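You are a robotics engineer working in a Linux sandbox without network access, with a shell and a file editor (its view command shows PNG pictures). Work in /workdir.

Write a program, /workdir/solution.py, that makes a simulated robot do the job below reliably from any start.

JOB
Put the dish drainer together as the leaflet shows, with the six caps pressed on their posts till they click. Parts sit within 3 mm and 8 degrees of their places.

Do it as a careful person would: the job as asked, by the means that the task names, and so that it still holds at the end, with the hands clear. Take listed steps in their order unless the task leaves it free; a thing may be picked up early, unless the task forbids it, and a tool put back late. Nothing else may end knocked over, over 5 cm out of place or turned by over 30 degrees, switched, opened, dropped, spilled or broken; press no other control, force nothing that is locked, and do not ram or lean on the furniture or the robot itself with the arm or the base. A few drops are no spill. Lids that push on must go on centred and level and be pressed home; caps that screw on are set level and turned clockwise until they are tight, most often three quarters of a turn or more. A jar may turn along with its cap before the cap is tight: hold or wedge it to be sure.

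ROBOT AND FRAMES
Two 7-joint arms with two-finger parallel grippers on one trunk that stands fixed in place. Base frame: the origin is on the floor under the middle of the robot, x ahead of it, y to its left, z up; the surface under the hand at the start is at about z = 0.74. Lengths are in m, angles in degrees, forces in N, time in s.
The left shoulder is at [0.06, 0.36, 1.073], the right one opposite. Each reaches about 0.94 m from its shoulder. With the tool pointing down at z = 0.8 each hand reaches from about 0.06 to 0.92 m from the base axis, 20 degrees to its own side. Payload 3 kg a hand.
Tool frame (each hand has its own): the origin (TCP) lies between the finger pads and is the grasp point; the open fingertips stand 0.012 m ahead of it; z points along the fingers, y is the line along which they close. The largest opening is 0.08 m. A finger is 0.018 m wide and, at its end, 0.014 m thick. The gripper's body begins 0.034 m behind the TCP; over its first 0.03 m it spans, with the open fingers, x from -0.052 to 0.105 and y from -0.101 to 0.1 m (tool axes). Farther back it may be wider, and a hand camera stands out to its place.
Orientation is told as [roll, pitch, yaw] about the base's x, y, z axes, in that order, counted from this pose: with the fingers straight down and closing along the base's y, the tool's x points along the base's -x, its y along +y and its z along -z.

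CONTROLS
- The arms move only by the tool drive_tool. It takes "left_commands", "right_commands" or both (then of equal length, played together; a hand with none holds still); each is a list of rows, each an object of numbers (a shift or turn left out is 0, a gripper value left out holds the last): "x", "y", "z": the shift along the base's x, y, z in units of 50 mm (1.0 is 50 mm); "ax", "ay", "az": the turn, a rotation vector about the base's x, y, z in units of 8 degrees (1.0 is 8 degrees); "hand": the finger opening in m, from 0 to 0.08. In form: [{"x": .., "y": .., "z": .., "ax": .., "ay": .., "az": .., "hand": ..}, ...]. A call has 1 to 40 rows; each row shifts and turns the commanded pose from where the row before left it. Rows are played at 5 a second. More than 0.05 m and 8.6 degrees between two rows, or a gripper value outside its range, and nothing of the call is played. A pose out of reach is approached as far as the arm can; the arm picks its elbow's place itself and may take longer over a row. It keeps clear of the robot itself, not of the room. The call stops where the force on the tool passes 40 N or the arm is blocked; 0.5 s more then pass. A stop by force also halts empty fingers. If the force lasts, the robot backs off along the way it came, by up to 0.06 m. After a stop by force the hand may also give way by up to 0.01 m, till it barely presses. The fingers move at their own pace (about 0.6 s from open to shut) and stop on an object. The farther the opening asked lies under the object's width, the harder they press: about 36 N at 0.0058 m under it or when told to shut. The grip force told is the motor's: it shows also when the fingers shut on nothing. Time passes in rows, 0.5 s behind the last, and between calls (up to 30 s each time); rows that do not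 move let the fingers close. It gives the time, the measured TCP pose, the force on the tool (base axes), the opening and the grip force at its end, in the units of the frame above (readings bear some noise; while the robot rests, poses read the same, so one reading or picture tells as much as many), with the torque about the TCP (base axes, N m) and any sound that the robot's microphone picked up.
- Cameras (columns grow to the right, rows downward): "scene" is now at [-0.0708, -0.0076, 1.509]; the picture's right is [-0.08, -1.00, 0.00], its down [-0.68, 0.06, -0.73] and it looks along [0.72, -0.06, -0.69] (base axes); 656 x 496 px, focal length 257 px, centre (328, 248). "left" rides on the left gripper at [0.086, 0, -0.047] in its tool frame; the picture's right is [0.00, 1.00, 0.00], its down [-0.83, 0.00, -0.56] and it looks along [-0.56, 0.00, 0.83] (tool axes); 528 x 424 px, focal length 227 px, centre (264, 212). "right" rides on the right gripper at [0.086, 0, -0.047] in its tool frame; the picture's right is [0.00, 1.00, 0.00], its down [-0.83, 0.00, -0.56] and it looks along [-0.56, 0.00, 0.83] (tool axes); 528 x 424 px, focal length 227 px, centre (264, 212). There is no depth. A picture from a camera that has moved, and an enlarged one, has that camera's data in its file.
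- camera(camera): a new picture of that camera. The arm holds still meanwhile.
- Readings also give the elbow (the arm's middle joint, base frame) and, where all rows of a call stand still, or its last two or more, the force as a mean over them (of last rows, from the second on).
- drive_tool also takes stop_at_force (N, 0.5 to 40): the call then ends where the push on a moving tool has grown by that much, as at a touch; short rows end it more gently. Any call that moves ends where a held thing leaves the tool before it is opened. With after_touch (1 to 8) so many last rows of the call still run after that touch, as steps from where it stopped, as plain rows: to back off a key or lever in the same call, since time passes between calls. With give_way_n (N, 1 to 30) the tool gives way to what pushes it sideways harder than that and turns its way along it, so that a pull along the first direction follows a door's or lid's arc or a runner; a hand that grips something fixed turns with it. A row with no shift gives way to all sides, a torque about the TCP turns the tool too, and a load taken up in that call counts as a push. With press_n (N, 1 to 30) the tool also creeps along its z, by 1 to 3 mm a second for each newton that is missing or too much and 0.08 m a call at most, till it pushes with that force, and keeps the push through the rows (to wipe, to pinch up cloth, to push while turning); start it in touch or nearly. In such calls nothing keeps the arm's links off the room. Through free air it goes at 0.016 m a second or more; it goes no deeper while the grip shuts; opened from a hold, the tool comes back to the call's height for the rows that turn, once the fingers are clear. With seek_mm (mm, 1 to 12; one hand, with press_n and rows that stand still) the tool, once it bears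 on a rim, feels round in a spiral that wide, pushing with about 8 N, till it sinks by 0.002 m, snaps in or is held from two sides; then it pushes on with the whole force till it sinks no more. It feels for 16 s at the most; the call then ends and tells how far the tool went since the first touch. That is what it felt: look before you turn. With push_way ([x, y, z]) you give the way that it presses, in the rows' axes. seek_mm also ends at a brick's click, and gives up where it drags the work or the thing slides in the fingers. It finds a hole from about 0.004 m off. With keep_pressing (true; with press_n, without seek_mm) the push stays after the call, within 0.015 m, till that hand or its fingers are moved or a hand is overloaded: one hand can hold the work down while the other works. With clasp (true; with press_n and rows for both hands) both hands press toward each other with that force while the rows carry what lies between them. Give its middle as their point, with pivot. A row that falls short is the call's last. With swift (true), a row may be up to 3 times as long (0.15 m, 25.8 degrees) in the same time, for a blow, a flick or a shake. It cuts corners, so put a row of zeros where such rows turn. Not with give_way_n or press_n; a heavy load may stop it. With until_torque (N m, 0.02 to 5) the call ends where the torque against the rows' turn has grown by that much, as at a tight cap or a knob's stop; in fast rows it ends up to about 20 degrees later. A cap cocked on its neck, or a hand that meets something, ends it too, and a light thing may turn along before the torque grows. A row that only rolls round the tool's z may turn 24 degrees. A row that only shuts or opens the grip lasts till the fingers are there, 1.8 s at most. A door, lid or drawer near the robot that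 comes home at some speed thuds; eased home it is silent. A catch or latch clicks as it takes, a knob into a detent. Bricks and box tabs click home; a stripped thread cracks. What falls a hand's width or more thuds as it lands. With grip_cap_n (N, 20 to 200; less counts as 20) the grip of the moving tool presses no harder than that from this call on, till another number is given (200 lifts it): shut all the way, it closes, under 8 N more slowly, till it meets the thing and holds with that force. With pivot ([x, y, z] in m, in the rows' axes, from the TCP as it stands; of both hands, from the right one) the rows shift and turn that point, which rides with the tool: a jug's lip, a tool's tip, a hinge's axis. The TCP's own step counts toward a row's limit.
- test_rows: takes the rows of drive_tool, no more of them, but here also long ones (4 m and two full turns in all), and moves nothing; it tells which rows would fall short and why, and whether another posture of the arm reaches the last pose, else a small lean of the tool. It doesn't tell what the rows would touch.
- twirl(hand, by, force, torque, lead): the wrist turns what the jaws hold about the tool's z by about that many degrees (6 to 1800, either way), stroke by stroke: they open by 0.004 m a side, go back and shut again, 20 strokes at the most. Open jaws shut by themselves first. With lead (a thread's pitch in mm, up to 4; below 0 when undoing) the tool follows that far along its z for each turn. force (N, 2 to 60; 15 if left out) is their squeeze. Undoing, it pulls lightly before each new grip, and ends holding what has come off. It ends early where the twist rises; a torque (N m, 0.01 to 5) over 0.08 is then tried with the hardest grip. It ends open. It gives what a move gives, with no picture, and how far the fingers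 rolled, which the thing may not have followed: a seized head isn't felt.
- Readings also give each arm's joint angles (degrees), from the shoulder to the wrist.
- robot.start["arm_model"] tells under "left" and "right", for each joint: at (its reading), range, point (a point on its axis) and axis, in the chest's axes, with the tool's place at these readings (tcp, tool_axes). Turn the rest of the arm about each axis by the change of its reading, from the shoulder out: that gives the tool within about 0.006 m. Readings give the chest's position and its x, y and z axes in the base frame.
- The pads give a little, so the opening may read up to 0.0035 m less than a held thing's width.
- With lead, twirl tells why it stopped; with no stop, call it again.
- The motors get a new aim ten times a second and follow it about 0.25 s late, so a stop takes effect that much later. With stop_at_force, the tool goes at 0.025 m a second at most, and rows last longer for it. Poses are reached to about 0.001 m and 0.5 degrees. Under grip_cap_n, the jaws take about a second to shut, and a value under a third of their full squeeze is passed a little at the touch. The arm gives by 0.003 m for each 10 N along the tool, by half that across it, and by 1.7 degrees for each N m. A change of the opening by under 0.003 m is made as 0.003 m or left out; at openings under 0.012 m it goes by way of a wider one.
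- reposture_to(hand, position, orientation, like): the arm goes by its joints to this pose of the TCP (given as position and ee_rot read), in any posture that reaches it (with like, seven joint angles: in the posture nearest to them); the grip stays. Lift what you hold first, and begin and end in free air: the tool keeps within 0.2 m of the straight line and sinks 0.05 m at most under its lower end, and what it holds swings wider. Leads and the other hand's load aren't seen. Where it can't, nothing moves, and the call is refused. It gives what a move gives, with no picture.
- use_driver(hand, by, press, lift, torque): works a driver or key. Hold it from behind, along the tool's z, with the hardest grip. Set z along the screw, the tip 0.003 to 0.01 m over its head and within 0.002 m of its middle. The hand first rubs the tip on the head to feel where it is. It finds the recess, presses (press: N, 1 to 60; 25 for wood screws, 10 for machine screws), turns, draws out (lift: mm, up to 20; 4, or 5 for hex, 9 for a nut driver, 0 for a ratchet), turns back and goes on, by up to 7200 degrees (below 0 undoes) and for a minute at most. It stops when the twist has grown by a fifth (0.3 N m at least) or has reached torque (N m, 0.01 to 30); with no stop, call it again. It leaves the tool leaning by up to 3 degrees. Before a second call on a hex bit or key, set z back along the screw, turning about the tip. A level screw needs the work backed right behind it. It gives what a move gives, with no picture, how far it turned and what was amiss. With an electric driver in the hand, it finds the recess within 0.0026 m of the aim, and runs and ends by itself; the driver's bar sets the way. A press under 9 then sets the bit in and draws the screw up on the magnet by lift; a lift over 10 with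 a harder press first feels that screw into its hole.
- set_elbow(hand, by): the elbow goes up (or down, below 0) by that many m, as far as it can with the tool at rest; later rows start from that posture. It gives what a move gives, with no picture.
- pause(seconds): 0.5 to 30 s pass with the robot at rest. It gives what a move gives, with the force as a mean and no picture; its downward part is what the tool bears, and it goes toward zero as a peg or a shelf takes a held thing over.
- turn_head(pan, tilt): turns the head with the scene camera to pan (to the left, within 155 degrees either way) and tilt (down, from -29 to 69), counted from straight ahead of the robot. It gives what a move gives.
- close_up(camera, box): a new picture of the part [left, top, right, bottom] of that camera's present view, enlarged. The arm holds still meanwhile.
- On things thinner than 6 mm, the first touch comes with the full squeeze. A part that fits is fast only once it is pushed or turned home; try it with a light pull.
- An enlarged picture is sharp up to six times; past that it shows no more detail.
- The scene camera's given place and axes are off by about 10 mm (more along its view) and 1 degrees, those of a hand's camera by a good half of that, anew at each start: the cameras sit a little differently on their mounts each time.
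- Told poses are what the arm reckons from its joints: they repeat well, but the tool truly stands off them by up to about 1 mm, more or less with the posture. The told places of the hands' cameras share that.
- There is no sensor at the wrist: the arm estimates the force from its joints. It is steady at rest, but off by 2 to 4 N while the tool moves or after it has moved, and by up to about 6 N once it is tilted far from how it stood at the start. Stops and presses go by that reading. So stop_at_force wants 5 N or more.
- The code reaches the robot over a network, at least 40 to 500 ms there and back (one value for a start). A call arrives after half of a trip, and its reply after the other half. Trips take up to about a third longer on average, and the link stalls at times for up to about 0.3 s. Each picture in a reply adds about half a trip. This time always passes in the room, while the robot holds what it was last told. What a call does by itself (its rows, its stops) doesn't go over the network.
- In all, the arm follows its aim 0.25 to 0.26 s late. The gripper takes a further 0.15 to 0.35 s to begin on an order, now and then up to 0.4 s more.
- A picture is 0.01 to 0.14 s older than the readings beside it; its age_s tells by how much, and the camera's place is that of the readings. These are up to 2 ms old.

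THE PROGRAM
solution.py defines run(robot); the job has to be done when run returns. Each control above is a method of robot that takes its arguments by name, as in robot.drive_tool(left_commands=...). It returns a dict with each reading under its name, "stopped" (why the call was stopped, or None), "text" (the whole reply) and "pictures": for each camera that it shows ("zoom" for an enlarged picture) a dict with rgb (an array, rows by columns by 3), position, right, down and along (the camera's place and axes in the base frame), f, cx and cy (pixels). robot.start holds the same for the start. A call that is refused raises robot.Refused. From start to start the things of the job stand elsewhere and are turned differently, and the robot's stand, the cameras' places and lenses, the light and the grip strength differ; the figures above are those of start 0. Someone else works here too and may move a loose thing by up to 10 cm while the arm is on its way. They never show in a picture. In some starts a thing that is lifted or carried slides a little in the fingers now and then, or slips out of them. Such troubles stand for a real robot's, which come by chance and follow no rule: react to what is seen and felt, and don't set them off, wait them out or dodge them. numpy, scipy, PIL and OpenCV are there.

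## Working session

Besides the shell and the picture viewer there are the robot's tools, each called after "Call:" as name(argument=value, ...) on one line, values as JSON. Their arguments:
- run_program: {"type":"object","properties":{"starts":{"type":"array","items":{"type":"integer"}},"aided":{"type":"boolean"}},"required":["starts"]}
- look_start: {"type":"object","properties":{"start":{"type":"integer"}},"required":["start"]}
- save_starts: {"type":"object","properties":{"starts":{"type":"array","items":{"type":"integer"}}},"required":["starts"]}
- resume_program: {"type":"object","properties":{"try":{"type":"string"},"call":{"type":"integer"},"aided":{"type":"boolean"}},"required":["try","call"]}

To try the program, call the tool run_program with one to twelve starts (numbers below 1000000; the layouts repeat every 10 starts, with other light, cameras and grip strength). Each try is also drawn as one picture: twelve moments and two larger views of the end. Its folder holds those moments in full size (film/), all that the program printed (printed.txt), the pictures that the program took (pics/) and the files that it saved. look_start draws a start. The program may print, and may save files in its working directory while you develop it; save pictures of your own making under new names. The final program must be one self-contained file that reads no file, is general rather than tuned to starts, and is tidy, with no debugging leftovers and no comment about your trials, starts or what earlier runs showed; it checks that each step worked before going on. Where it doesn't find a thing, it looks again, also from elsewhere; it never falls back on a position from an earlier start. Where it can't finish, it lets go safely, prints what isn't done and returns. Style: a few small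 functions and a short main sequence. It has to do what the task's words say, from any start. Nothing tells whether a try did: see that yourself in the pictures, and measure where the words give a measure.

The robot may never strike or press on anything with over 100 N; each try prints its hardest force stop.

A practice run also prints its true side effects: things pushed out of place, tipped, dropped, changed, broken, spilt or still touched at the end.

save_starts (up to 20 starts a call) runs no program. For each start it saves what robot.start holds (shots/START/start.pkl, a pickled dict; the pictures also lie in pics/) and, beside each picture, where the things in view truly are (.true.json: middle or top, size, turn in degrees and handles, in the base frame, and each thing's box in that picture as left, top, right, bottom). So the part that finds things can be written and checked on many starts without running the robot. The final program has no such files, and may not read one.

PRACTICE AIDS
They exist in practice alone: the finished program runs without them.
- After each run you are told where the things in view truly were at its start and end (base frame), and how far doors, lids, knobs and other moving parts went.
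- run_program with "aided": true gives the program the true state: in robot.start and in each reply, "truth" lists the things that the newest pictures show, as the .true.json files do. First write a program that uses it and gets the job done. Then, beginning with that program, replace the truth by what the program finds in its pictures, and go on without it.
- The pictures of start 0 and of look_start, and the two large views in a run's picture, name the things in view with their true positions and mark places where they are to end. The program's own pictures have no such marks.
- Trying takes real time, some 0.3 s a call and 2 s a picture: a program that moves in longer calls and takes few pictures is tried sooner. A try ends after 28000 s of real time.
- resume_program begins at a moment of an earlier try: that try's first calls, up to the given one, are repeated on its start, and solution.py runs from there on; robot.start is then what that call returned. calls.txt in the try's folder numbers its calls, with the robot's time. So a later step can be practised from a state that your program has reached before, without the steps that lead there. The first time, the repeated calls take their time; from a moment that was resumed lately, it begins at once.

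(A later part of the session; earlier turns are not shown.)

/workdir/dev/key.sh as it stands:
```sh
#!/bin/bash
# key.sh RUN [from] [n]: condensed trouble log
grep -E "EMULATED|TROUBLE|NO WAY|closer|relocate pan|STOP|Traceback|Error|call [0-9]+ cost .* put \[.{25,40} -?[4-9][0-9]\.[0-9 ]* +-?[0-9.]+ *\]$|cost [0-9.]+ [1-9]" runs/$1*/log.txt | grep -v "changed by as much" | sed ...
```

Call:
run_program(starts=[74,75,76,77,78,79,80,81,82,83,84,85])

```text
start 74: the program ran to its end; ended at 1151 s after 423 calls; force stops 0; side effects: none; picture: runs/028_start74/film.png
truly, at the start (base frame, m): plate rail middle [0.646, 0.274, 0.751], turned -91.0 degrees; plate rail middle [0.7, 0.273, 0.751], turned -91.0 degrees; cup rail middle [0.754, 0.272, 0.751], turned -91.0 degrees; plate hoop middle [0.63, -0.446, 0.791], turned -90.0 degrees; plate hoop middle [0.682, -0.446, 0.791], turned -90.0 degrees; plate hoop middle [0.734, -0.446, 0.791], turned -90.0 degrees; plate hoop middle [0.786, -0.446, 0.791], turned -90.0 degrees; plate hoop middle [0.838, -0.446, 0.791], turned -90.0 degrees; plate hoop middle [0.89, -0.446, 0.791], turned -90.0 degrees; cup peg middle [0.813, 0.271, 0.802], turned -91.0 degrees; cup peg middle [0.812, 0.221, 0.802], turned -91.0 degrees; cup peg middle [0.811, 0.171, 0.802], turned -91.0 degrees; cutlery holder middle [0.883, 0.362, 0.786], turned -77.0 degrees; cutlery divider middle [0.892, 0.214, 0.794], turned -91.0 degrees; post cap middle [0.658, -0.559, 0.748], turned -63.0 degrees; post cap middle [0.637, -0.307, 0.752], turned 85.0 degrees
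truly, at the end (base frame, m): plate rail middle [0.633, -0.022, 0.77], turned -81.0 degrees; plate rail middle [0.736, -0.027, 0.779], turned -95.0 degrees; cup rail middle [0.823, -0.129, 0.751], turned -65.0 degrees; plate hoop middle [0.63, -0.446, 0.791], turned -90.0 degrees; plate hoop middle [0.682, -0.446, 0.791], turned -90.0 degrees; plate hoop middle [0.734, -0.446, 0.791], turned -90.0 degrees; plate hoop middle [0.786, -0.446, 0.791], turned -90.0 degrees; plate hoop middle [0.838, -0.446, 0.791], turned -90.0 degrees; plate hoop middle [0.89, -0.446, 0.791], turned -90.0 degrees; cup peg middle [0.802, 0.269, 0.802], turned -91.0 degrees; cup peg middle [0.801, 0.219, 0.802], turned -91.0 degrees; cup peg middle [0.8, 0.169, 0.802], turned -91.0 degrees; cutlery holder middle [0.872, 0.36, 0.786], turned -77.0 degrees; cutlery divider middle [0.879, 0.212, 0.794], turned -91.0 degrees; post cap middle [0.658, -0.559, 0.748], turned -63.0 degrees; post cap middle [0.637, -0.307, 0.752], turned 85.0 degrees
calls 423 views 152 real 2426 mounted 2 troubles 3 eg not put in, peg not put in, holder not put in, divider not put in.

start 75: the program ran to its end; ended at 531 s after 197 calls; force stops 0; side effects: none; picture: runs/028_start75/film.png
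truly, at the start (base frame, m): plate rail middle [0.626, 0.426, 0.751], turned -93.0 degrees; plate rail middle [0.68, 0.423, 0.751], turned -93.0 degrees; cup rail middle [0.734, 0.42, 0.751], turned -93.0 degrees; plate hoop middle [0.635, -0.287, 0.791], turned -92.0 degrees; plate hoop middle [0.687, -0.289, 0.791], turned -92.0 degrees; plate hoop middle [0.739, -0.292, 0.791], turned -92.0 degrees; plate hoop middle [0.791, -0.294, 0.791], turned -92.0 degrees; plate hoop middle [0.843, -0.296, 0.791], turned -92.0 degrees; plate hoop middle [0.895, -0.298, 0.791], turned -92.0 degrees; cup peg middle [0.793, 0.417, 0.802], turned -93.0 degrees; cup peg middle [0.79, 0.367, 0.802], turned -93.0 degrees; cup peg middle [0.788, 0.317, 0.802], turned -93.0 degrees; cutlery holder middle [0.857, 0.504, 0.786], turned -125.0 degrees; cutlery divider middle [0.87, 0.358, 0.794], turned -93.0 degrees; post cap middle [0.616, -0.182, 0.752], turned -3.0 degrees; post cap middle [0.699, -0.147, 0.752], turned 59.0 degrees
truly, at the end (base frame, m): plate rail middle [0.871, 0.096, 0.747], turned 62.0 degrees; plate rail middle [0.724, 0.127, 0.779], turned -90.0 degrees; cup rail middle [0.574, 0.127, 0.779], turned -90.0 degrees; plate hoop middle [0.635, -0.287, 0.791], turned -92.0 degrees; plate hoop middle [0.687, -0.289, 0.791], turned -92.0 degrees; plate hoop middle [0.739, -0.292, 0.791], turned -92.0 degrees; plate hoop middle [0.791, -0.294, 0.791], turned -92.0 degrees; plate hoop middle [0.843, -0.296, 0.791], turned -92.0 degrees; plate hoop middle [0.895, -0.298, 0.791], turned -92.0 degrees; cup peg middle [0.794, 0.417, 0.802], turned -93.0 degrees; cup peg middle [0.792, 0.367, 0.802], turned -93.0 degrees; cup peg middle [0.789, 0.317, 0.802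], turned -93.0 degrees; cutlery holder middle [0.858, 0.504, 0.786], turned -125.0 degrees; cutlery divider middle [0.871, 0.358, 0.794], turned -93.0 degrees; post cap middle [0.616, -0.182, 0.752], turned -3.0 degrees; post cap middle [0.699, -0.147, 0.752], turned 59.0 degrees
calls 197 views 68 real 1437 mounted 2 troubles 3 eg not put in, peg not put in, holder not put in, divider not put in.

start 76: the program ran to its end; ended at 1527 s after 828 calls; force stops 0; side effects: none; picture: runs/028_start76/film.png
truly, at the start (base frame, m): plate rail middle [0.628, 0.316, 0.751], turned -90.0 degrees; plate rail middle [0.682, 0.316, 0.751], turned -90.0 degrees; cup rail middle [0.736, 0.316, 0.751], turned -90.0 degrees; plate hoop middle [0.639, -0.4, 0.791], turned -92.0 degrees; plate hoop middle [0.691, -0.401, 0.791], turned -92.0 degrees; plate hoop middle [0.743, -0.403, 0.791], turned -92.0 degrees; plate hoop middle [0.795, -0.404, 0.791], turned -92.0 degrees; plate hoop middle [0.847, -0.406, 0.791], turned -92.0 degrees; plate hoop middle [0.899, -0.407, 0.791], turned -92.0 degrees; cup peg middle [0.795, 0.316, 0.802], turned -90.0 degrees; cup peg middle [0.795, 0.266, 0.802], turned -90.0 degrees; cup peg middle [0.795, 0.216, 0.802], turned -90.0 degrees; cutlery holder middle [0.831, 0.382, 0.786], turned -95.0 degrees; cutlery divider middle [0.875, 0.261, 0.794], turned -90.0 degrees; post cap middle [0.61, -0.429, 0.752], turned 86.0 degrees; post cap middle [0.65, -0.286, 0.752], turned 157.0 degrees
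truly, at the end (base frame, m): plate rail middle [0.723, 0.028, 0.779], turned -90.0 degrees; plate rail middle [0.645, 0.028, 0.779], turned 90.0 degrees; cup rail middle [0.574, 0.029, 0.779], turned -91.0 degrees; plate hoop middle [0.683, -0.018, 0.819], turned 180.0 degrees; plate hoop middle [0.684, 0.075, 0.819], turned 180.0 degrees; plate hoop middle [0.684, 0.106, 0.819], turned 179.0 degrees; plate hoop middle [0.684, 0.043, 0.819], turned 179.0 degrees; plate hoop middle [0.684, 0.013, 0.819], turned 180.0 degrees; plate hoop middle [0.683, -0.05, 0.819], turned 0.0 degrees; cup peg middle [0.574, 0.095, 0.83], turned -105.0 degrees; cup peg middle [0.573, 0.029, 0.829], turned -90.0 degrees; cup peg middle [0.573, -0.036, 0.829], turned -105.0 degrees; cutlery holder middle [0.673, -0.13, 0.789], turned -91.0 degrees; cutlery divider middle [0.673, -0.13, 0.801], turned -90.0 degrees; post cap middle [0.722, -0.075, 0.794], turned -7.0 degrees; post cap middle [0.724, 0.131, 0.794], turned -98.0 degrees
calls 828 views 277 real 2902 mounted 20 troubles 8 The dish drainer is put together.

start 77: the program ran to its end; ended at 5278 s after 1750 calls; force stops 5, the hardest at 40 N; side effects: none; picture: runs/028_start77/film.png
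truly, at the start (base frame, m): plate rail middle [0.622, 0.39, 0.751], turned -92.0 degrees; plate rail middle [0.676, 0.388, 0.751], turned -92.0 degrees; cup rail middle [0.73, 0.387, 0.751], turned -92.0 degrees; plate hoop middle [0.63, -0.346, 0.791], turned -90.0 degrees; plate hoop middle [0.682, -0.346, 0.791], turned -90.0 degrees; plate hoop middle [0.734, -0.346, 0.791], turned -90.0 degrees; plate hoop middle [0.786, -0.346, 0.791], turned -90.0 degrees; plate hoop middle [0.838, -0.346, 0.791], turned -90.0 degrees; plate hoop middle [0.89, -0.346, 0.791], turned -90.0 degrees; cup peg middle [0.789, 0.385, 0.802], turned -92.0 degrees; cup peg middle [0.787, 0.335, 0.802], turned -92.0 degrees; cup peg middle [0.786, 0.285, 0.802], turned -92.0 degrees; cutlery holder middle [0.856, 0.458, 0.786], turned -2.0 degrees; cutlery divider middle [0.867, 0.328, 0.794], turned -92.0 degrees; post cap middle [0.684, -0.162, 0.752], turned 45.0 degrees; post cap middle [0.613, -0.18, 0.752], turned 62.0 degrees
truly, at the end (base frame, m): plate rail middle [0.644, 0.077, 0.779], turned -90.0 degrees; plate rail middle [0.722, 0.077, 0.779], turned -90.0 degrees; cup rail middle [0.573, 0.076, 0.779], turned -90.0 degrees; plate hoop middle [0.682, 0.123, 0.819], turned -180.0 degrees; plate hoop middle [0.703, 0.049, 0.77], turned 152.0 degrees; plate hoop middle [0.682, 0.093, 0.819], turned -179.0 degrees; plate hoop middle [0.683, 0.154, 0.819], turned -179.0 degrees; plate hoop middle [0.579, 0.362, 0.749], turned -36.0 degrees; plate hoop middle [0.683, 0.061, 0.819], turned 0.0 degrees; cup peg middle [0.573, 0.142, 0.83], turned -83.0 degrees; cup peg middle [0.573, 0.01, 0.83], turned -95.0 degrees; cup peg middle [0.573, 0.076, 0.83], turned -114.0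 degrees; cutlery holder middle [0.685, -0.166, 0.779], turned -90.0 degrees; cutlery divider middle [0.809, 0.327, 0.794], turned -96.0 degrees; post cap middle [0.723, -0.025, 0.794], turned 162.0 degrees; post cap middle [0.573, -0.026, 0.794], turned 156.0 degrees
calls 1750 views 603 real 8535 mounted 16 troubles 33 p not put in, hoop not put in, holder not put in, divider not put in.

start 78: the program ran to its end; ended at 1171 s after 574 calls; force stops 0; side effects: none; picture: runs/028_start78/film.png
truly, at the start (base frame, m): plate rail middle [0.614, 0.445, 0.751], turned -89.0 degrees; plate rail middle [0.668, 0.446, 0.751], turned -89.0 degrees; cup rail middle [0.722, 0.446, 0.751], turned -89.0 degrees; plate hoop middle [0.636, -0.324, 0.791], turned -88.0 degrees; plate hoop middle [0.688, -0.322, 0.791], turned -88.0 degrees; plate hoop middle [0.739, -0.32, 0.791], turned -88.0 degrees; plate hoop middle [0.791, -0.318, 0.791], turned -88.0 degrees; plate hoop middle [0.843, -0.315, 0.791], turned -88.0 degrees; plate hoop middle [0.895, -0.313, 0.791], turned -88.0 degrees; cup peg middle [0.781, 0.447, 0.802], turned -89.0 degrees; cup peg middle [0.781, 0.397, 0.802], turned -89.0 degrees; cup peg middle [0.782, 0.347, 0.802], turned -89.0 degrees; cutlery holder middle [0.799, 0.516, 0.786], turned 6.0 degrees; cutlery divider middle [0.861, 0.392, 0.794], turned -89.0 degrees; post cap middle [0.679, -0.234, 0.752], turned -123.0 degrees; post cap middle [0.632, -0.148, 0.752], turned 38.0 degrees
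truly, at the end (base frame, m): plate rail middle [0.647, 0.127, 0.779], turned -90.0 degrees; plate rail middle [0.725, 0.127, 0.779], turned -90.0 degrees; cup rail middle [0.574, 0.127, 0.779], turned -90.0 degrees; plate hoop middle [0.686, 0.204, 0.819], turned 0.0 degrees; plate hoop middle [0.685, 0.142, 0.819], turned 180.0 degrees; plate hoop middle [0.686, 0.174, 0.819], turned -179.0 degrees; plate hoop middle [0.686, 0.111, 0.819], turned -180.0 degrees; plate hoop middle [0.686, 0.08, 0.819], turned -180.0 degrees; plate hoop middle [0.686, 0.05, 0.819], turned 0.0 degrees; cup peg middle [0.573, 0.193, 0.83], turned -165.0 degrees; cup peg middle [0.574, 0.127, 0.83], turned -89.0 degrees; cup peg middle [0.574, 0.061, 0.829], turned -91.0 degrees; cutlery holder middle [0.676, -0.032, 0.789], turned 90.0 degrees; cutlery divider middle [0.676, -0.032, 0.801], turned -90.0 degrees; post cap middle [0.575, 0.023, 0.794], turned 143.0 degrees; post cap middle [0.574, 0.229, 0.794], turned 131.0 degrees
calls 574 views 186 real 2240 mounted 20 troubles 2 The dish drainer is put together.

start 79: the program ran to its end; ended at 866 s after 493 calls; force stops 0; side effects: none; picture: runs/028_start79/film.png
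truly, at the start (base frame, m): plate rail middle [0.62, 0.34, 0.751], turned -93.0 degrees; plate rail middle [0.674, 0.338, 0.751], turned -93.0 degrees; cup rail middle [0.727, 0.335, 0.751], turned -93.0 degrees; plate hoop middle [0.639, -0.422, 0.791], turned -86.0 degrees; plate hoop middle [0.691, -0.418, 0.791], turned -86.0 degrees; plate hoop middle [0.743, -0.415, 0.791], turned -86.0 degrees; plate hoop middle [0.795, -0.411, 0.791], turned -86.0 degrees; plate hoop middle [0.846, -0.407, 0.791], turned -86.0 degrees; plate hoop middle [0.898, -0.404, 0.791], turned -86.0 degrees; cup peg middle [0.786, 0.332, 0.802], turned -93.0 degrees; cup peg middle [0.784, 0.282, 0.802], turned -93.0 degrees; cup peg middle [0.781, 0.232, 0.802], turned -93.0 degrees; cutlery holder middle [0.855, 0.403, 0.786], turned -3.0 degrees; cutlery divider middle [0.863, 0.272, 0.794], turned -93.0 degrees; post cap middle [0.576, -0.41, 0.748], turned 69.0 degrees; post cap middle [0.651, -0.303, 0.752], turned -172.0 degrees
truly, at the end (base frame, m): plate rail middle [0.642, 0.027, 0.779], turned -90.0 degrees; plate rail middle [0.72, 0.026, 0.779], turned -90.0 degrees; cup rail middle [0.571, 0.027, 0.779], turned -90.0 degrees; plate hoop middle [0.681, 0.073, 0.819], turned 0.0 degrees; plate hoop middle [0.681, 0.042, 0.819], turned 179.0 degrees; plate hoop middle [0.681, 0.104, 0.819], turned 179.0 degrees; plate hoop middle [0.681, 0.011, 0.819], turned 179.0 degrees; plate hoop middle [0.682, -0.02, 0.819], turned 0.0 degrees; plate hoop middle [0.681, -0.051, 0.819], turned 0.0 degrees; cup peg middle [0.572, 0.093, 0.83], turned -108.0 degrees; cup peg middle [0.571, 0.027, 0.829], turned -92.0 degrees; cup peg middle [0.571, -0.039, 0.829], turned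 -93.0 degrees; cutlery holder middle [0.672, -0.132, 0.789], turned -90.0 degrees; cutlery divider middle [0.672, -0.133, 0.801], turned -90.0 degrees; post cap middle [0.721, 0.13, 0.794], turned 145.0 degrees; post cap middle [0.571, 0.13, 0.794], turned -21.0 degrees
calls 493 views 157 real 1845 mounted 20 troubles 1 The dish drainer is put together.

start 80: the program ran to its end; ended at 1327 s after 629 calls; force stops 8, the hardest at 47 N; side effects: none; picture: runs/028_start80/film.png
truly, at the start (base frame, m): plate rail middle [0.617, 0.271, 0.751], turned -88.0 degrees; plate rail middle [0.671, 0.272, 0.751], turned -88.0 degrees; cup rail middle [0.725, 0.274, 0.751], turned -88.0 degrees; plate hoop middle [0.627, -0.435, 0.791], turned -94.0 degrees; plate hoop middle [0.679, -0.439, 0.791], turned -94.0 degrees; plate hoop middle [0.731, -0.442, 0.791], turned -94.0 degrees; plate hoop middle [0.783, -0.446, 0.791], turned -94.0 degrees; plate hoop middle [0.835, -0.449, 0.791], turned -94.0 degrees; plate hoop middle [0.887, -0.453, 0.791], turned -94.0 degrees; cup peg middle [0.784, 0.276, 0.802], turned -88.0 degrees; cup peg middle [0.786, 0.226, 0.802], turned -88.0 degrees; cup peg middle [0.787, 0.176, 0.802], turned -88.0 degrees; cutlery holder middle [0.847, 0.352, 0.786], turned 2.0 degrees; cutlery divider middle [0.866, 0.223, 0.794], turned -88.0 degrees; post cap middle [0.664, -0.549, 0.748], turned 86.0 degrees; post cap middle [0.641, -0.35, 0.752], turned 78.0 degrees
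truly, at the end (base frame, m): plate rail middle [0.647, -0.023, 0.779], turned -90.0 degrees; plate rail middle [0.725, -0.022, 0.779], turned -90.0 degrees; cup rail middle [0.575, -0.023, 0.779], turned -90.0 degrees; plate hoop middle [0.686, -0.038, 0.819], turned -180.0 degrees; plate hoop middle [0.686, -0.006, 0.819], turned -180.0 degrees; plate hoop middle [0.685, 0.024, 0.819], turned 180.0 degrees; plate hoop middle [0.685, 0.055, 0.819], turned -180.0 degrees; plate hoop middle [0.686, -0.069, 0.819], turned -180.0 degrees; plate hoop middle [0.686, -0.1, 0.819], turned 1.0 degrees; cup peg middle [0.575, 0.043, 0.83], turned -118.0 degrees; cup peg middle [0.575, -0.023, 0.83], turned -103.0 degrees; cup peg middle [0.575, -0.089, 0.83], turned -103.0 degrees; cutlery holder middle [0.715, -0.276, 0.776], turned 86.0 degrees; cutlery divider middle [0.866, 0.223, 0.794], turned -88.0 degrees; post cap middle [0.648, -0.126, 0.794], turned -131.0 degrees; post cap middle [0.646, 0.08, 0.794], turned -133.0 degrees
calls 629 views 217 real 2661 mounted 18 troubles 9 Not done: holder not put in, divider not put in.

start 81: the program ran to its end; ended at 3080 s after 1291 calls; force stops 0; side effects: none; picture: runs/028_start81/film.png
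truly, at the start (base frame, m): plate rail middle [0.628, 0.216, 0.751], turned -90.0 degrees; plate rail middle [0.682, 0.216, 0.751], turned -90.0 degrees; cup rail middle [0.736, 0.216, 0.751], turned -90.0 degrees; plate hoop middle [0.629, -0.518, 0.791], turned -88.0 degrees; plate hoop middle [0.681, -0.517, 0.791], turned -88.0 degrees; plate hoop middle [0.733, -0.515, 0.791], turned -88.0 degrees; plate hoop middle [0.785, -0.514, 0.791], turned -88.0 degrees; plate hoop middle [0.837, -0.512, 0.791], turned -88.0 degrees; plate hoop middle [0.889, -0.511, 0.791], turned -88.0 degrees; cup peg middle [0.795, 0.216, 0.802], turned -90.0 degrees; cup peg middle [0.795, 0.166, 0.802], turned -90.0 degrees; cup peg middle [0.795, 0.116, 0.802], turned -90.0 degrees; cutlery holder middle [0.827, 0.308, 0.786], turned -178.0 degrees; cutlery divider middle [0.875, 0.161, 0.794], turned -90.0 degrees; post cap middle [0.605, -0.291, 0.748], turned -151.0 degrees; post cap middle [0.678, -0.373, 0.752], turned -114.0 degrees
truly, at the end (base frame, m): plate rail middle [0.669, -0.074, 0.777], turned -104.0 degrees; plate rail middle [0.72, -0.071, 0.779], turned -89.0 degrees; cup rail middle [0.571, -0.073, 0.779], turned -89.0 degrees; plate hoop middle [0.677, -0.046, 0.811], turned 24.0 degrees; plate hoop middle [0.677, -0.015, 0.811], turned 24.0 degrees; plate hoop middle [0.678, -0.074, 0.812], turned 23.0 degrees; plate hoop middle [0.689, -0.148, 0.826], turned 1.0 degrees; plate hoop middle [0.678, -0.1, 0.813], turned -168.0 degrees; plate hoop middle [0.681, -0.118, 0.819], turned -177.0 degrees; cup peg middle [0.571, -0.074, 0.83], turned -119.0 degrees; cup peg middle [0.573, -0.139, 0.83], turned -104.0 degrees; cup peg middle [0.57, -0.007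, 0.83], turned -103.0 degrees; cutlery holder middle [0.862, 0.022, 0.774], turned -150.0 degrees; cutlery divider middle [0.875, 0.161, 0.794], turned -90.0 degrees; post cap middle [0.641, 0.031, 0.794], turned -149.0 degrees; post cap middle [0.719, 0.033, 0.794], turned -53.0 degrees
calls 1291 views 461 real 5515 mounted 17 troubles 27 Not done: hoop not put in, holder not put in, divider not put in.

start 82: the program ran to its end; ended at 1673 s after 822 calls; force stops 0; side effects: none; picture: runs/028_start82/film.png
truly, at the start (base frame, m): plate rail middle [0.645, 0.328, 0.751], turned -90.0 degrees; plate rail middle [0.699, 0.328, 0.751], turned -90.0 degrees; cup rail middle [0.753, 0.327, 0.751], turned -90.0 degrees; plate hoop middle [0.63, -0.396, 0.791], turned -90.0 degrees; plate hoop middle [0.682, -0.396, 0.791], turned -90.0 degrees; plate hoop middle [0.734, -0.396, 0.791], turned -90.0 degrees; plate hoop middle [0.786, -0.396, 0.791], turned -90.0 degrees; plate hoop middle [0.838, -0.396, 0.791], turned -90.0 degrees; plate hoop middle [0.89, -0.396, 0.791], turned -90.0 degrees; cup peg middle [0.812, 0.327, 0.802], turned -90.0 degrees; cup peg middle [0.812, 0.277, 0.802], turned -90.0 degrees; cup peg middle [0.812, 0.227, 0.802], turned -90.0 degrees; cutlery holder middle [0.857, 0.409, 0.786], turned 99.0 degrees; cutlery divider middle [0.892, 0.271, 0.794], turned -90.0 degrees; post cap middle [0.667, -0.279, 0.752], turned 59.0 degrees; post cap middle [0.632, -0.266, 0.752], turned 103.0 degrees
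truly, at the end (base frame, m): plate rail middle [0.648, 0.027, 0.779], turned -90.0 degrees; plate rail middle [0.726, 0.027, 0.779], turned -90.0 degrees; cup rail middle [0.575, 0.026, 0.779], turned -90.0 degrees; plate hoop middle [0.687, 0.042, 0.819], turned -180.0 degrees; plate hoop middle [0.687, 0.073, 0.819], turned 180.0 degrees; plate hoop middle [0.687, 0.104, 0.819], turned -180.0 degrees; plate hoop middle [0.701, -0.031, 0.771], turned -144.0 degrees; plate hoop middle [0.687, 0.012, 0.819], turned 180.0 degrees; plate hoop middle [0.684, -0.021, 0.822], turned 0.0 degrees; cup peg middle [0.574, 0.092, 0.83], turned -105.0 degrees; cup peg middle [0.575, 0.026, 0.829], turned -90.0 degrees; cup peg middle [0.575, -0.04, 0.83], turned -106.0 degrees; cutlery holder middle [0.677, -0.133, 0.789], turned 90.0 degrees; cutlery divider middle [0.677, -0.133, 0.801], turned -90.0 degrees; post cap middle [0.647, 0.13, 0.794], turned -152.0 degrees; post cap middle [0.725, 0.13, 0.794], turned -151.0 degrees
calls 822 views 289 real 3105 mounted 19 troubles 8 Not done: hoop not put in.

start 83: the program ran to its end; ended at 818 s after 480 calls; force stops 0; side effects: none; picture: runs/028_start83/film.png
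truly, at the start (base frame, m): plate rail middle [0.616, 0.358, 0.751], turned -89.0 degrees; plate rail middle [0.67, 0.358, 0.751], turned -89.0 degrees; cup rail middle [0.724, 0.359, 0.751], turned -89.0 degrees; plate hoop middle [0.629, -0.36, 0.791], turned -96.0 degrees; plate hoop middle [0.68, -0.366, 0.791], turned -96.0 degrees; plate hoop middle [0.732, -0.371, 0.791], turned -96.0 degrees; plate hoop middle [0.784, -0.377, 0.791], turned -96.0 degrees; plate hoop middle [0.836, -0.382, 0.791], turned -96.0 degrees; plate hoop middle [0.887, -0.388, 0.791], turned -96.0 degrees; cup peg middle [0.783, 0.359, 0.802], turned -89.0 degrees; cup peg middle [0.784, 0.309, 0.802], turned -89.0 degrees; cup peg middle [0.784, 0.259, 0.802], turned -89.0 degrees; cutlery holder middle [0.849, 0.419, 0.786], turned -177.0 degrees; cutlery divider middle [0.864, 0.305, 0.794], turned -89.0 degrees; post cap middle [0.709, -0.257, 0.752], turned -68.0 degrees; post cap middle [0.644, -0.223, 0.752], turned 89.0 degrees
truly, at the end (base frame, m): plate rail middle [0.647, 0.076, 0.779], turned -90.0 degrees; plate rail middle [0.725, 0.076, 0.779], turned -90.0 degrees; cup rail middle [0.575, 0.077, 0.779], turned -90.0 degrees; plate hoop middle [0.685, 0.122, 0.819], turned 180.0 degrees; plate hoop middle [0.686, 0.061, 0.819], turned -180.0 degrees; plate hoop middle [0.685, 0.092, 0.819], turned -180.0 degrees; plate hoop middle [0.686, 0.154, 0.819], turned 180.0 degrees; plate hoop middle [0.686, 0.03, 0.819], turned 180.0 degrees; plate hoop middle [0.686, -0.002, 0.819], turned 0.0 degrees; cup peg middle [0.575, 0.011, 0.83], turned -105.0 degrees; cup peg middle [0.575, 0.143, 0.83], turned -105.0 degrees; cup peg middle [0.575, 0.077, 0.83], turned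 -105.0 degrees; cutlery holder middle [0.675, -0.082, 0.789], turned -90.0 degrees; cutlery divider middle [0.675, -0.082, 0.801], turned -90.0 degrees; post cap middle [0.724, -0.027, 0.794], turned -136.0 degrees; post cap middle [0.646, -0.026, 0.794], turned 45.0 degrees
calls 480 views 156 real 1731 mounted 20 troubles 1 The dish drainer is put together.

start 84: the program ran to its end; ended at 1584 s after 892 calls; force stops 0; side effects: none; picture: runs/028_start84/film.png
truly, at the start (base frame, m): plate rail middle [0.646, 0.274, 0.751], turned -91.0 degrees; plate rail middle [0.7, 0.273, 0.751], turned -91.0 degrees; cup rail middle [0.754, 0.272, 0.751], turned -91.0 degrees; plate hoop middle [0.63, -0.446, 0.791], turned -90.0 degrees; plate hoop middle [0.682, -0.446, 0.791], turned -90.0 degrees; plate hoop middle [0.734, -0.446, 0.791], turned -90.0 degrees; plate hoop middle [0.786, -0.446, 0.791], turned -90.0 degrees; plate hoop middle [0.838, -0.446, 0.791], turned -90.0 degrees; plate hoop middle [0.89, -0.446, 0.791], turned -90.0 degrees; cup peg middle [0.813, 0.27, 0.802], turned -91.0 degrees; cup peg middle [0.812, 0.22, 0.802], turned -91.0 degrees; cup peg middle [0.811, 0.17, 0.802], turned -91.0 degrees; cutlery holder middle [0.883, 0.362, 0.786], turned -77.0 degrees; cutlery divider middle [0.892, 0.214, 0.794], turned -91.0 degrees; post cap middle [0.657, -0.56, 0.748], turned -63.0 degrees; post cap middle [0.637, -0.307, 0.752], turned 85.0 degrees
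truly, at the end (base frame, m): plate rail middle [0.647, -0.024, 0.779], turned -90.0 degrees; plate rail middle [0.725, -0.024, 0.779], turned -90.0 degrees; cup rail middle [0.575, -0.023, 0.779], turned -90.0 degrees; plate hoop middle [0.689, -0.04, 0.79], turned -140.0 degrees; plate hoop middle [0.687, 0.023, 0.819], turned -179.0 degrees; plate hoop middle [0.687, -0.008, 0.819], turned -180.0 degrees; plate hoop middle [0.687, 0.054, 0.819], turned -179.0 degrees; plate hoop middle [0.687, -0.071, 0.819], turned -179.0 degrees; plate hoop middle [0.691, -0.044, 0.827], turned -3.0 degrees; cup peg middle [0.575, -0.023, 0.83], turned -121.0 degrees; cup peg middle [0.575, -0.089, 0.83], turned -102.0 degrees; cup peg middle [0.575, 0.043, 0.83], turned -106.0 degrees; cutlery holder middle [0.678, -0.183, 0.789], turned -90.0 degrees; cutlery divider middle [0.678, -0.182, 0.801], turned -90.0 degrees; post cap middle [0.725, -0.127, 0.794], turned 81.0 degrees; post cap middle [0.726, 0.079, 0.794], turned 115.0 degrees
calls 892 views 316 real 3235 mounted 19 troubles 8 Not done: hoop not put in.

start 85: the program ran to its end; ended at 2203 s after 1000 calls; force stops 0; side effects: none; picture: runs/028_start85/film.png
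truly, at the start (base frame, m): plate rail middle [0.626, 0.426, 0.751], turned -93.0 degrees; plate rail middle [0.68, 0.423, 0.751], turned -93.0 degrees; cup rail middle [0.734, 0.42, 0.751], turned -93.0 degrees; plate hoop middle [0.635, -0.287, 0.791], turned -92.0 degrees; plate hoop middle [0.687, -0.289, 0.791], turned -92.0 degrees; plate hoop middle [0.739, -0.291, 0.791], turned -92.0 degrees; plate hoop middle [0.791, -0.293, 0.791], turned -92.0 degrees; plate hoop middle [0.843, -0.296, 0.791], turned -92.0 degrees; plate hoop middle [0.895, -0.298, 0.791], turned -92.0 degrees; cup peg middle [0.793, 0.417, 0.802], turned -93.0 degrees; cup peg middle [0.79, 0.367, 0.802], turned -93.0 degrees; cup peg middle [0.788, 0.317, 0.802], turned -93.0 degrees; cutlery holder middle [0.857, 0.504, 0.786], turned -125.0 degrees; cutlery divider middle [0.87, 0.358, 0.794], turned -93.0 degrees; post cap middle [0.616, -0.182, 0.752], turned -3.0 degrees; post cap middle [0.699, -0.147, 0.752], turned 59.0 degrees
truly, at the end (base frame, m): plate rail middle [0.647, 0.128, 0.779], turned -90.0 degrees; plate rail middle [0.725, 0.128, 0.779], turned -90.0 degrees; cup rail middle [0.575, 0.128, 0.779], turned -90.0 degrees; plate hoop middle [0.686, 0.143, 0.819], turned 180.0 degrees; plate hoop middle [0.686, 0.174, 0.819], turned -180.0 degrees; plate hoop middle [0.687, 0.206, 0.819], turned -180.0 degrees; plate hoop middle [0.546, 0.414, 0.749], turned -41.0 degrees; plate hoop middle [0.686, 0.112, 0.819], turned 0.0 degrees; plate hoop middle [0.687, 0.081, 0.819], turned 0.0 degrees; cup peg middle [0.575, 0.062, 0.83], turned -129.0 degrees; cup peg middle [0.575, 0.128, 0.83], turned -118.0 degrees; cup peg middle [0.575, 0.194, 0.83], turned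 -108.0 degrees; cutlery holder middle [0.677, -0.031, 0.789], turned -90.0 degrees; cutlery divider middle [0.677, -0.031, 0.801], turned -90.0 degrees; post cap middle [0.575, 0.23, 0.794], turned 88.0 degrees; post cap middle [0.575, 0.024, 0.794], turned -112.0 degrees
calls 1000 views 332 real 4018 mounted 19 troubles 9 Not done: hoop not put in.
```

```bash
cd /workdir; python3 dev/clean.py >/dev/null; for r in 74 75 80 85; do echo "== $r"; dev/key.sh 028_start$r 1 32; done
```

```text
== 74
DROP plate rail [648 50 812 -0 0 -0]
 closer [40, 41, 42, 43] [631 137 768 -101 -83 94] 0.83
ROUGH plate rail left call 114 cost 18 12 [628 159 770 0 0 -75] 0 0 put [678 230 771 0 0 -75]
 closer [50, 51, 52, 53] [677 208 760 -97 87 -83] 0.85
 plate rail left call 144 cost 53 40 [690 185 761 -0 -0 -75] 0 0 put [671 259 816 50 1 -95]
 closer [60, 61, 62, 63] [697 279 745 -0 1 175] 1.09
T plate rail is not where it was call 176
 closer [69, 70, 71, 72] [643 253 744 -0 -0 -4] 1.08
T peg is not where it was call 245
 closer [94, 95, 96, 97] [804 269 746 0 -0 -4] 0.87
 closer [108, 109, 110, 111] [569 -21 765 -0 55 175] 0.91
ROUGH cup rail left call 302 cost 20 12 [563 -20 780 0 0 -105] 0 0 put [703 314 768 0 0 30]
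 closer [118, 119, 120, 121] [708 308 756 171 -89 128] 0.77
ROUGH cup rail left call 332 cost 16 13 [704 315 760 0 -12 30] 0 0 put [779 329 762 0 -12 -15]
 closer [128, 129, 130, 131] [769 320 756 158 -89 96] 0.54
ROUGH cup rail left call 362 cost 35 24 [690 349 760 0 -12 -30] 0 0 put [797 26 766 0 -12 -75]
 closer [138, 139, 140, 141] [813 -54 751 170 89 -177] 0.84
ROUGH cup rail right call 393 cost 39 22 [835 -136 762 14 0 -60] 0 0 put [853 -204 765 14 0 -60]
 closer [148, 149, 150, 151] [829 -126 751 -47 -89 72] 0.79
NO WAY cup rail
== 75
DROP plate rail [639 240 813 0 0 -0]
 closer [37, 38, 39, 40] [642 299 768 -100 -84 95] 0.82
 plate rail left call 115 cost 66 40 [643 373 763 -1 -23 85] 0 0 put [853 140 812 53 -16 -130]
T plate rail is too tight to take this way call 117
 plate rail left call 127 cost 62 40 [649 390 760 1 29 -94] 0 0 put [850 141 815 -53 18 47]
 closer [52, 53, 54, 55] [871 98 741 -0 0 152] 0.93
NO WAY plate rail
DROP cup rail [574 127 805 -0 0 0]
 closer [64, 65, 66, 67] [575 128 773 0 0 0] 1.04
NO WAY plate rail
== 80
DROP holder [676 -180 887 0 -0 -179]
 closer [141, 142, 143, 144] [711 -238 781 95 1 -15] 0.77
ROUGH holder right call 453 cost 17 12 [737 -294 769 0 0 75] 0 0 put [730 -366 771 0 0 30]
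 call 456 t 769 STOP the force on the tool passed its limit at 47 N (the readings are from after the stop
T fingers met something at the holder call 456
 closer [150, 151, 152, 153] [711 -236 781 95 1 -15] 0.75
ROUGH holder right call 475 cost 21 12 [738 -293 769 0 24 75] 0 0 put [730 -364 771 -0 24 30]
 call 478 t 841 STOP the force on the tool passed its limit at 43 N (the readings are from after the stop
T fingers met something at the holder call 478
 closer [159, 160, 161, 162] [714 -238 781 96 1 -14] 0.73
ROUGH holder right call 497 cost 27 12 [741 -297 776 0 -24 75] 0 0 put [727 -366 778 0 -24 30]
 call 500 t 916 STOP the force on the tool passed its limit at 40 N (the readings are from after the stop
T fingers met something at the holder call 500
 closer [168, 169, 170, 171] [714 -237 781 95 1 -14] 0.76
ROUGH holder right call 519 cost 23 12 [654 -304 770 0 0 75] 0 0 put [660 -310 771 0 0 30]
 call 522 t 986 STOP the force on the tool passed its limit at 40 N (the readings are from after the stop
T fingers met something at the holder call 522
 closer [177, 178, 179, 180] [717 -236 782 96 1 -14] 0.72
ROUGH holder right call 541 cost 25 12 [656 -304 769 0 -12 90] 0 0 put [686 -276 771 0 -12 -0]
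 call 544 t 1055 STOP the force on the tool passed its limit at 47 N (the readings are from after the sto
T fingers met something at the holder call 544
 closer [186, 187, 188, 189] [720 -235 782 96 1 -13] 0.73
ROUGH holder right call 563 cost 25 12 [663 -303 769 0 0 -90] 0 0 put [767 -342 771 0 0 45]
 call 566 t 1120 STOP the force on the tool passed its limit at 47 N (the readings are from after the sto
T fingers met something at the holder call 566
 closer [195, 196, 197, 198] [723 -234 781 95 1 -12] 0.75
ROUGH holder right call 585 cost 23 12 [756 -278 779 0 0 -90] 0 0 put [717 -284 780 0 0 -0]
 call 588 t 1188 STOP the force on the tool passed its limit at 40 N (the readings are from after the sto
T fingers met something at the holder call 588
 closer [204, 205, 206, 207] [722 -234 783 97 0 -12] 0.73
ROUGH holder right call 607 cost 25 12 [753 -279 779 0 -12 90] 0 0 put [710 -367 781 0 -12 -0]
 call 610 t 1263 STOP the force on the tool passed its limit at 40 N (the readings are from after the sto
== 85
DROP cap [725 24 813 -0 0 89]
 closer [69, 70, 71, 72] [847 -57 756 -179 0 -64] 0.75
 cap right call 219 cost 12 0 [814 -222 762 -0 42 105] 0 0 put [724 24 805 -0 42 -74]
ROUGH cap right call 262 cost 25 12 [843 -57 757 0 24 180] 0 0 put [717 -172 765 0 23 75]
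 closer [91, 92, 93, 94] [717 -175 760 179 -0 4] 0.92
 cap left call 293 cost 72 57 [717 -175 760 -0 42 134] 0 0 put [690 384 768 17 -17 -148]
 closer [101, 102, 103, 104] [700 385 753 85 -20 -48] 0.94
 cap left call 323 cost 37 27 [694 380 760 0 42 -139] 0 0 put [686 459 765 11 -17 -108]
 closer [111, 112, 113, 114] [689 459 745 -0 -0 1] 1.0
DROP hoop [690 165 809 -1 1 6]
 closer [127, 128, 129, 130] [701 95 751 63 1 172] 0.47
ROUGH hoop left call 406 cost 15 12 [692 176 790 0 0 0] 0 0 put [672 506 789 0 0 0]
 closer [137, 138, 139, 140] [684 424 750 90 0 175] 0.81
 hoop left call 533 cost 82 72 [650 490 759 0 15 85] 0 0 put [707 344 760 0 14 -133]
 closer [177, 178, 179, 180] [721 416 752 93 -0 -42] 0.87
 hoop left call 563 cost 76 72 [650 396 757 0 0 47] 0 0 put [649 468 759 0 3 53]
 closer [187, 188, 189, 190] [716 493 752 93 0 -37] 0.85
 hoop left call 593 cost 75 72 [647 466 757 0 0 52] 0 0 put [651 398 758 -0 3 46]
 closer [197, 198, 199, 200] [720 414 752 93 0 -44] 0.83
T hoop is not where it was call 628
 closer [207, 208, 209, 210] [688 430 752 93 -0 -34] 0.84
T peg is not where it was call 775
 closer [252, 253, 254, 255] [697 415 746 0 -0 -85] 0.72
T peg is not where it was call 815
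 closer [267, 268, 269, 270] [692 365 746 -0 -0 9] 0.74
T peg is not where it was call 855
 closer [282, 283, 284, 285] [688 316 746 0 0 -0] 0.69
T holder is not where it was call 895
 closer [297, 298, 299, 300] [759 500 745 0 -0 143] 1.0
 call 922 t 2013 STOP the held thing left the tool; the commanded pose is now the measured one
 closer [307, 308, 309, 310] [767 495 745 0 -0 149] 1.01
T divider is not where it was call 962
```

```bash
cd /workdir; for r in 81 82 84; do echo "== $r"; dev/key.sh 028_start$r 1 30; done
```

```text
== 81
T plate rail is not where it was call 61
 closer [30, 31, 32, 33] [680 215 745 -0 -0 0] 1.11
DROP cup rail [586 -37 812 0 0 0]
 closer [54, 55, 56, 57] [602 5 758 -5 0 -179] 1.09
T cup rail is not where it was call 163
 closer [64, 65, 66, 67] [604 13 759 -5 0 -171] 1.06
T cap is not where it was call 212
 closer [81, 82, 83, 84] [800 -334 745 0 -0 -22] 0.99
DROP cap [567 29 814 0 0 91]
 closer [103, 104, 105, 106] [594 -8 748 -0 1 11] 0.68
T cap is not where it was call 305
 closer [112, 113, 114, 115] [594 -8 747 -0 0 0] 0.69
T cap is not where it was call 326
 closer [121, 122, 123, 124] [593 -8 748 -1 1 -15] 0.67
T cap is not where it was call 347
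 closer [130, 131, 132, 133] [594 -8 748 -0 0 -3] 0.71
 cap right call 366 cost 9 0 [781 -433 762 -0 42 90] 0 0 put [567 29 806 0 42 91]
T cap is not where it was call 411
 closer [151, 152, 153, 154] [594 -8 748 -0 0 -15] 0.72
NO WAY cap
 closer [183, 184, 185, 186] [682 -55 769 0 -7 1] 0.84
T cap is not where it was call 553
 closer [199, 200, 201, 202] [749 -574 745 -0 -0 4] 0.98
T hoop is not where it was call 574
 closer [213, 214, 215, 216] [865 -505 746 -0 0 87] 0.78
T hoop is not where it was call 606
 closer [222, 223, 224, 225] [761 -502 746 -0 0 87] 0.73
T fingers missed the cap call 631
 closer [232, 233, 234, 235] [764 -572 745 -0 0 -8] 0.93
T hoop is not where it was call 674
== 82
T plate rail is not where it was call 61
 closer [30, 31, 32, 33] [699 326 744 0 0 179] 1.09
T cup rail is not where it was call 82
 closer [39, 40, 41, 42] [781 337 744 -0 0 -0] 1.17
DROP cap [575 129 813 -0 0 89]
 closer [81, 82, 83, 84] [599 88 747 0 -0 -26] 0.65
T cap is not where it was call 243
 closer [90, 91, 92, 93] [599 88 747 0 0 -16] 0.64
T cap is not where it was call 266
 closer [99, 100, 101, 102] [599 89 747 -0 -0 10] 0.63
T cap is not where it was call 289
 closer [108, 109, 110, 111] [599 88 746 0 -0 11] 0.62
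T cap is not where it was call 376
 closer [135, 136, 137, 138] [599 88 747 0 0 -11] 0.66
DROP hoop [702 -5 810 -0 0 15]
 closer [193, 194, 195, 196] [686 -20 777 6 -3 -0] 0.8
 closer [207, 208, 209, 210] [686 -20 777 6 -3 -0] 0.81
 closer [221, 222, 223, 224] [686 -19 777 6 -4 -0] 0.81
 closer [235, 236, 237, 238] [686 -19 777 6 -3 -0] 0.8
 closer [249, 250, 251, 252] [686 -19 777 6 -3 -0] 0.8
NO WAY hoop
== 84
DROP hoop [685 -40 825 0 0 -0]
 closer [105, 106, 107, 108] [705 -91 793 -92 -0 26] 0.87
T hoop does not go in call 383
 closer [137, 138, 139, 140] [685 -38 781 -14 1 179] 0.74
 closer [159, 160, 161, 162] [686 -38 780 -12 -1 179] 0.75
 closer [173, 174, 175, 176] [686 -39 781 2 -0 0] 0.84
T hoop has slid in the fingers call 515
T hoop does not go in call 557
T hoop does not go in call 600
 closer [217, 218, 219, 220] [738 -363 750 -90 0 49] 0.8
 closer [231, 232, 233, 234] [686 -39 777 6 4 -0] 0.76
ROUGH hoop right call 680 cost 34 12 [668 -107 801 14 -12 75] 0 0 put [649 210 766 14 -12 30]
T fingers missed the hoop call 686
 hoop right call 714 cost 12 0 [665 -351 760 0 42 139] 0 0 put [646 -81 836 0 -48 89]
T hoop is not where it was call 716
 closer [260, 261, 262, 263] [795 -370 751 -92 -0 49] 0.85
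 hoop right call 735 cost 13 0 [722 -359 760 0 42 139] 0 0 put [646 -82 837 0 -50 89]
NO WAY hoop
 call 778 t 1413 STOP the held thing left the tool; the commanded pose is now the measured one
 closer [282, 283, 284, 285] [813 218 746 -0 -0 7] 0.74
NO WAY hoop
```

```bash
cd /workdir; for r in 77 76 78 79 83; do echo "== $r"; dev/key.sh 028_start$r 1 24; done
```

```text
== 77
DROP cup rail [570 77 804 -0 -0 0]
 closer [45, 46, 47, 48] [570 77 772 0 -0 0] 1.09
DROP cap [737 87 812 -3 -9 -162]
 closer [55, 56, 57, 58] [744 34 761 8 -22 -21] 0.5
ROUGH cap left call 167 cost 23 12 [747 34 778 0 0 0] 0 0 put [674 445 766 0 0 0]
T cap is not where it was call 169
 closer [64, 65, 66, 67] [745 34 761 -22 8 110] 0.51
ROUGH cap left call 188 cost 23 12 [747 34 778 0 0 -0] 0 0 put [674 445 766 0 0 -0]
 closer [74, 75, 76, 77] [672 444 744 -0 0 179] 0.99
 cap right call 261 cost 11 0 [714 -273 762 -0 42 90] 0 0 put [572 181 804 -0 42 -59]
T cap is not where it was call 284
 closer [101, 102, 103, 104] [651 -201 745 -0 -0 -19] 1.0
T fingers missed the cap call 351
 closer [123, 124, 125, 126] [613 -178 745 -0 -0 5] 0.99
T fingers missed the cap call 377
 closer [133, 134, 135, 136] [620 -192 745 -0 -0 2] 0.99
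 call 482 t 1348 STOP the held thing left the tool; the commanded pose is now the measured one
 closer [167, 168, 169, 170] [682 14 748 62 0 150] 0.4
DROP hoop [680 61 794 -0 0 0]
 closer [177, 178, 179, 180] [737 15 745 55 -5 -172] 0.82
ROUGH hoop left call 535 cost 35 12 [771 86 791 28 0 165] 0 0 put [632 410 798 28 0 -15]
T fingers missed the hoop call 541
 closer [187, 188, 189, 190] [723 7 757 -67 21 -1] 0.78
ROUGH hoop left call 561 cost 36 12 [701 71 803 0 48 -105] 0 0 put [646 413 809 0 48 -15]
== 76
DROP cup rail [584 65 812 -0 -0 0]
 closer [46, 47, 48, 49] [600 115 758 -5 -0 -179] 1.08
DROP cap [617 22 813 1 3 49]
 closer [74, 75, 76, 77] [624 -30 762 124 19 -79] 0.82
 cap left call 232 cost 49 42 [614 -29 761 -0 -12 -1] 0 0 put [684 281 766 -8 19 34]
T cap is too tight to take this way call 234
 cap left call 237 cost 68 42 [620 -28 761 -0 -12 -2] 0 0 put [682 279 765 -8 19 34]
 closer [85, 86, 87, 88] [685 284 752 86 -84 -53] 0.93
 cap right call 268 cost 10 0 [800 -324 761 -0 42 105] 0 0 put [571 131 803 0 42 120]
T cap is not where it was call 291
 closer [100, 101, 102, 103] [609 -428 744 -0 0 -4] 0.91
 cap left call 356 cost 41 27 [672 276 760 0 42 -147] 0 0 put [685 360 775 10 -20 -120]
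 closer [122, 123, 124, 125] [692 361 744 -0 -0 118] 0.92
T hoop is not where it was call 505
 closer [175, 176, 177, 178] [898 -405 746 -0 -0 88] 0.74
DROP hoop [694 -66 824 -0 0 -4]
 closer [185, 186, 187, 188] [727 -101 771 -94 36 -35] 0.72
ROUGH hoop right call 569 cost 30 12 [776 -28 772 0 0 135] 0 0 put [723 -326 779 -0 0 -0]
 closer [195, 196, 197, 198] [722 -236 752 93 -0 4] 0.8
 hoop right call 599 cost 21 0 [766 -295 760 0 42 -85] 0 0 put [645 -60 841 0 -51 90]
T hoop does not go in call 647
T hoop does not go in call 689
 closer [237, 238, 239, 240] [758 -319 751 -92 -0 51] 0.82
 hoop right call 713 cost 13 0 [684 -310 760 0 42 141] 0 0 put [644 -59 839 0 -50 89]
== 78
DROP cap [760 -72 817 12 -37 -8]
 closer [69, 70, 71, 72] [845 -67 749 88 19 -100] 0.96
 cap right call 259 cost 55 44 [837 -65 755 0 15 170] 0 0 put [732 -201 769 20 15 153]
 closer [91, 92, 93, 94] [739 -205 753 89 8 -122] 0.93
 cap left call 290 cost 42 27 [725 -197 760 0 42 147] 0 0 put [669 399 774 18 -24 -104]
 closer [101, 102, 103, 104] [676 401 745 0 0 90] 0.99
T peg is not where it was call 460
 closer [152, 153, 154, 155] [782 345 746 0 0 -12] 0.64
== 79
DROP cap [570 129 812 0 0 90]
 closer [63, 64, 65, 66] [576 96 787 0 -1 -176] 0.98
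== 83
T hoop is not where it was call 168
 closer [62, 63, 64, 65] [679 -366 745 -0 -0 -95] 0.74
 cap right call 250 cost 23 0 [858 -317 761 -0 42 105] 0 0 put [573 -26 804 -0 42 89]
```

```bash
cd /workdir; cat dev/t19.py; grep -n -A14 "closer \[103, 104" runs/028_start81/log.txt | cut -c1-170; grep -c "held thing left" runs/0{1,2}*/log.txt | grep -v ":0" | tr '\n' ' '
```

```text
# t19.py RUN n count: random fallen parts -> chain of plans
exec(open('/workdir/dev/bench.py').read())
rng=np.random.default_rng(1)
run=sys.argv[1]
for n in map(int,sys.argv[2].split(',')):
  for k in range(int(sys.argv[3])):
    b=at(run,n); pl=places()[n]; kind=pl.kind; part=sorted(b.loose(kind),key=lambda p:p.middle[0])[0]; part.stray=True; home=part.middle
    att={CAP:[(90,0),(180,0)],HOOP:[(0,90)],PEG:[(90,0)],HOLDER:[(90,0),(0,90),(180,0)],DIVIDER:[(90,0)]}.get(kind,[(90,0),(0,0)])
    def lay(A,xy):
        body=body_at(kind,A); return frame(*(xy-body[:,:2].mean(0)),b.floor(np.r_[xy,0])-(body[:,2]-body[:,3]).min())@A
    for _ in range(200):
        p,r=att[k%len(att)]; xy=(home+(b.pan.middle-home)*rng.uniform(0,.4))[:2]+rng.normal(0,.03,2)
        part.pose=lay(frame(yaw=rng.uniform(0,360),pitch=p,roll=r),xy)
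        if gap(part.body,b.obstacles(part))>-0.002: break
    print(kind.name,desc(part.pose).round())
    for step in range(4):
        t=time.time(); m=easiest(b,[part],pl.goal(b)); print('    ',said(m),round(time.time()-t),flush=True)
        if not m or m.put.goal.cost==0: break
        G=m.put.goal.pose; tl=tilt(G); yaw=bearing(G[:3,2]); xy=apply(G,(0,0,kind.height/2))[:2]
        up=tl<45 and kind.hidden<0
        part.pose=lay(frame(yaw=heading(G)) if up else frame(yaw=yaw+90,roll=90) if kind is HOOP else frame(yaw=yaw,pitch=90),xy)
115:  closer [103, 104, 105, 106] [594.    -8.32 748.48  -0.07   1.59  11.66] 0.68
116- cap right call 303 cost 8.5 0.0 [594.42  -8.21 764.35  -0.49   7.51  -3.39] 0.032 0 put [567.41  29.55 803.95   0.     6.    91.03]
117-  follow [107] [ 0.28  0.3  -0.12  0.   -0.   -0.  ] 0.1
118-TROUBLE the cap is not where it was call 305
119-  tray pan [-21.37   0.35   0.02  -0.    -0.     1.08] 0.21 0.57
120-  relocate cap [108, 109, 110, 111] [594.    -8.32 748.48  -0.48   1.51  -3.34] [594.19  -8.16 747.85  -0.62   0.17 -20.34] 0.62
121-  closer [112, 113, 114, 115] [594.16  -8.03 747.98  -0.19   0.96   0.24] 0.69
122- cap right call 324 cost 6.2 0.0 [594.43  -7.98 763.86  -0.2    6.96   0.22] 0.032 0 put [567.41  29.55 803.95   0.     6.    91.03]
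123-  follow [116] [ 0.94  0.03 -0.27  0.   -0.01  0.  ] 0.07
124-TROUBLE the cap is not where it was call 326
125-  tray pan [-21.18   0.01  -0.23   0.    -0.     1.21] 0.2 0.61
126-  relocate cap [117, 118, 119, 120] [594.16  -8.03 747.98  -0.19   0.96   0.24] [594.16  -7.9  747.75   0.06  -0.48 178.58] 0.63
127-  closer [121, 122, 123, 124] [593.74  -8.31 748.54  -1.1    1.78 -15.42] 0.67
128- cap right call 345 cost 7.0 0.0 [594.3   -8.14 764.4   -0.6    8.    -0.48] 0.032 0 put [567.41  29.55 803.95   0.     6.    91.03]
129-  follow [125] [ 0.68  0.07 -0.31 -0.   -0.02  0.01] 0.11
runs/021_start23/log.txt:1 runs/022_start39/log.txt:2 runs/023_start37/log.txt:1 runs/023_start39/log.txt:3 runs/026_start42/log.txt:1 runs/026_start46/log.txt:5 runs/026_start48/log.txt:3 runs/027_start60/log.txt:1 runs/027_start66/log.txt:1 runs/027_start68/log.txt:1 runs/028_start77/log.txt:3 runs/028_start84/log.txt:1 runs/028_start85/log.txt:1 grep: runs/01*/log.txt: No such file or directory
```

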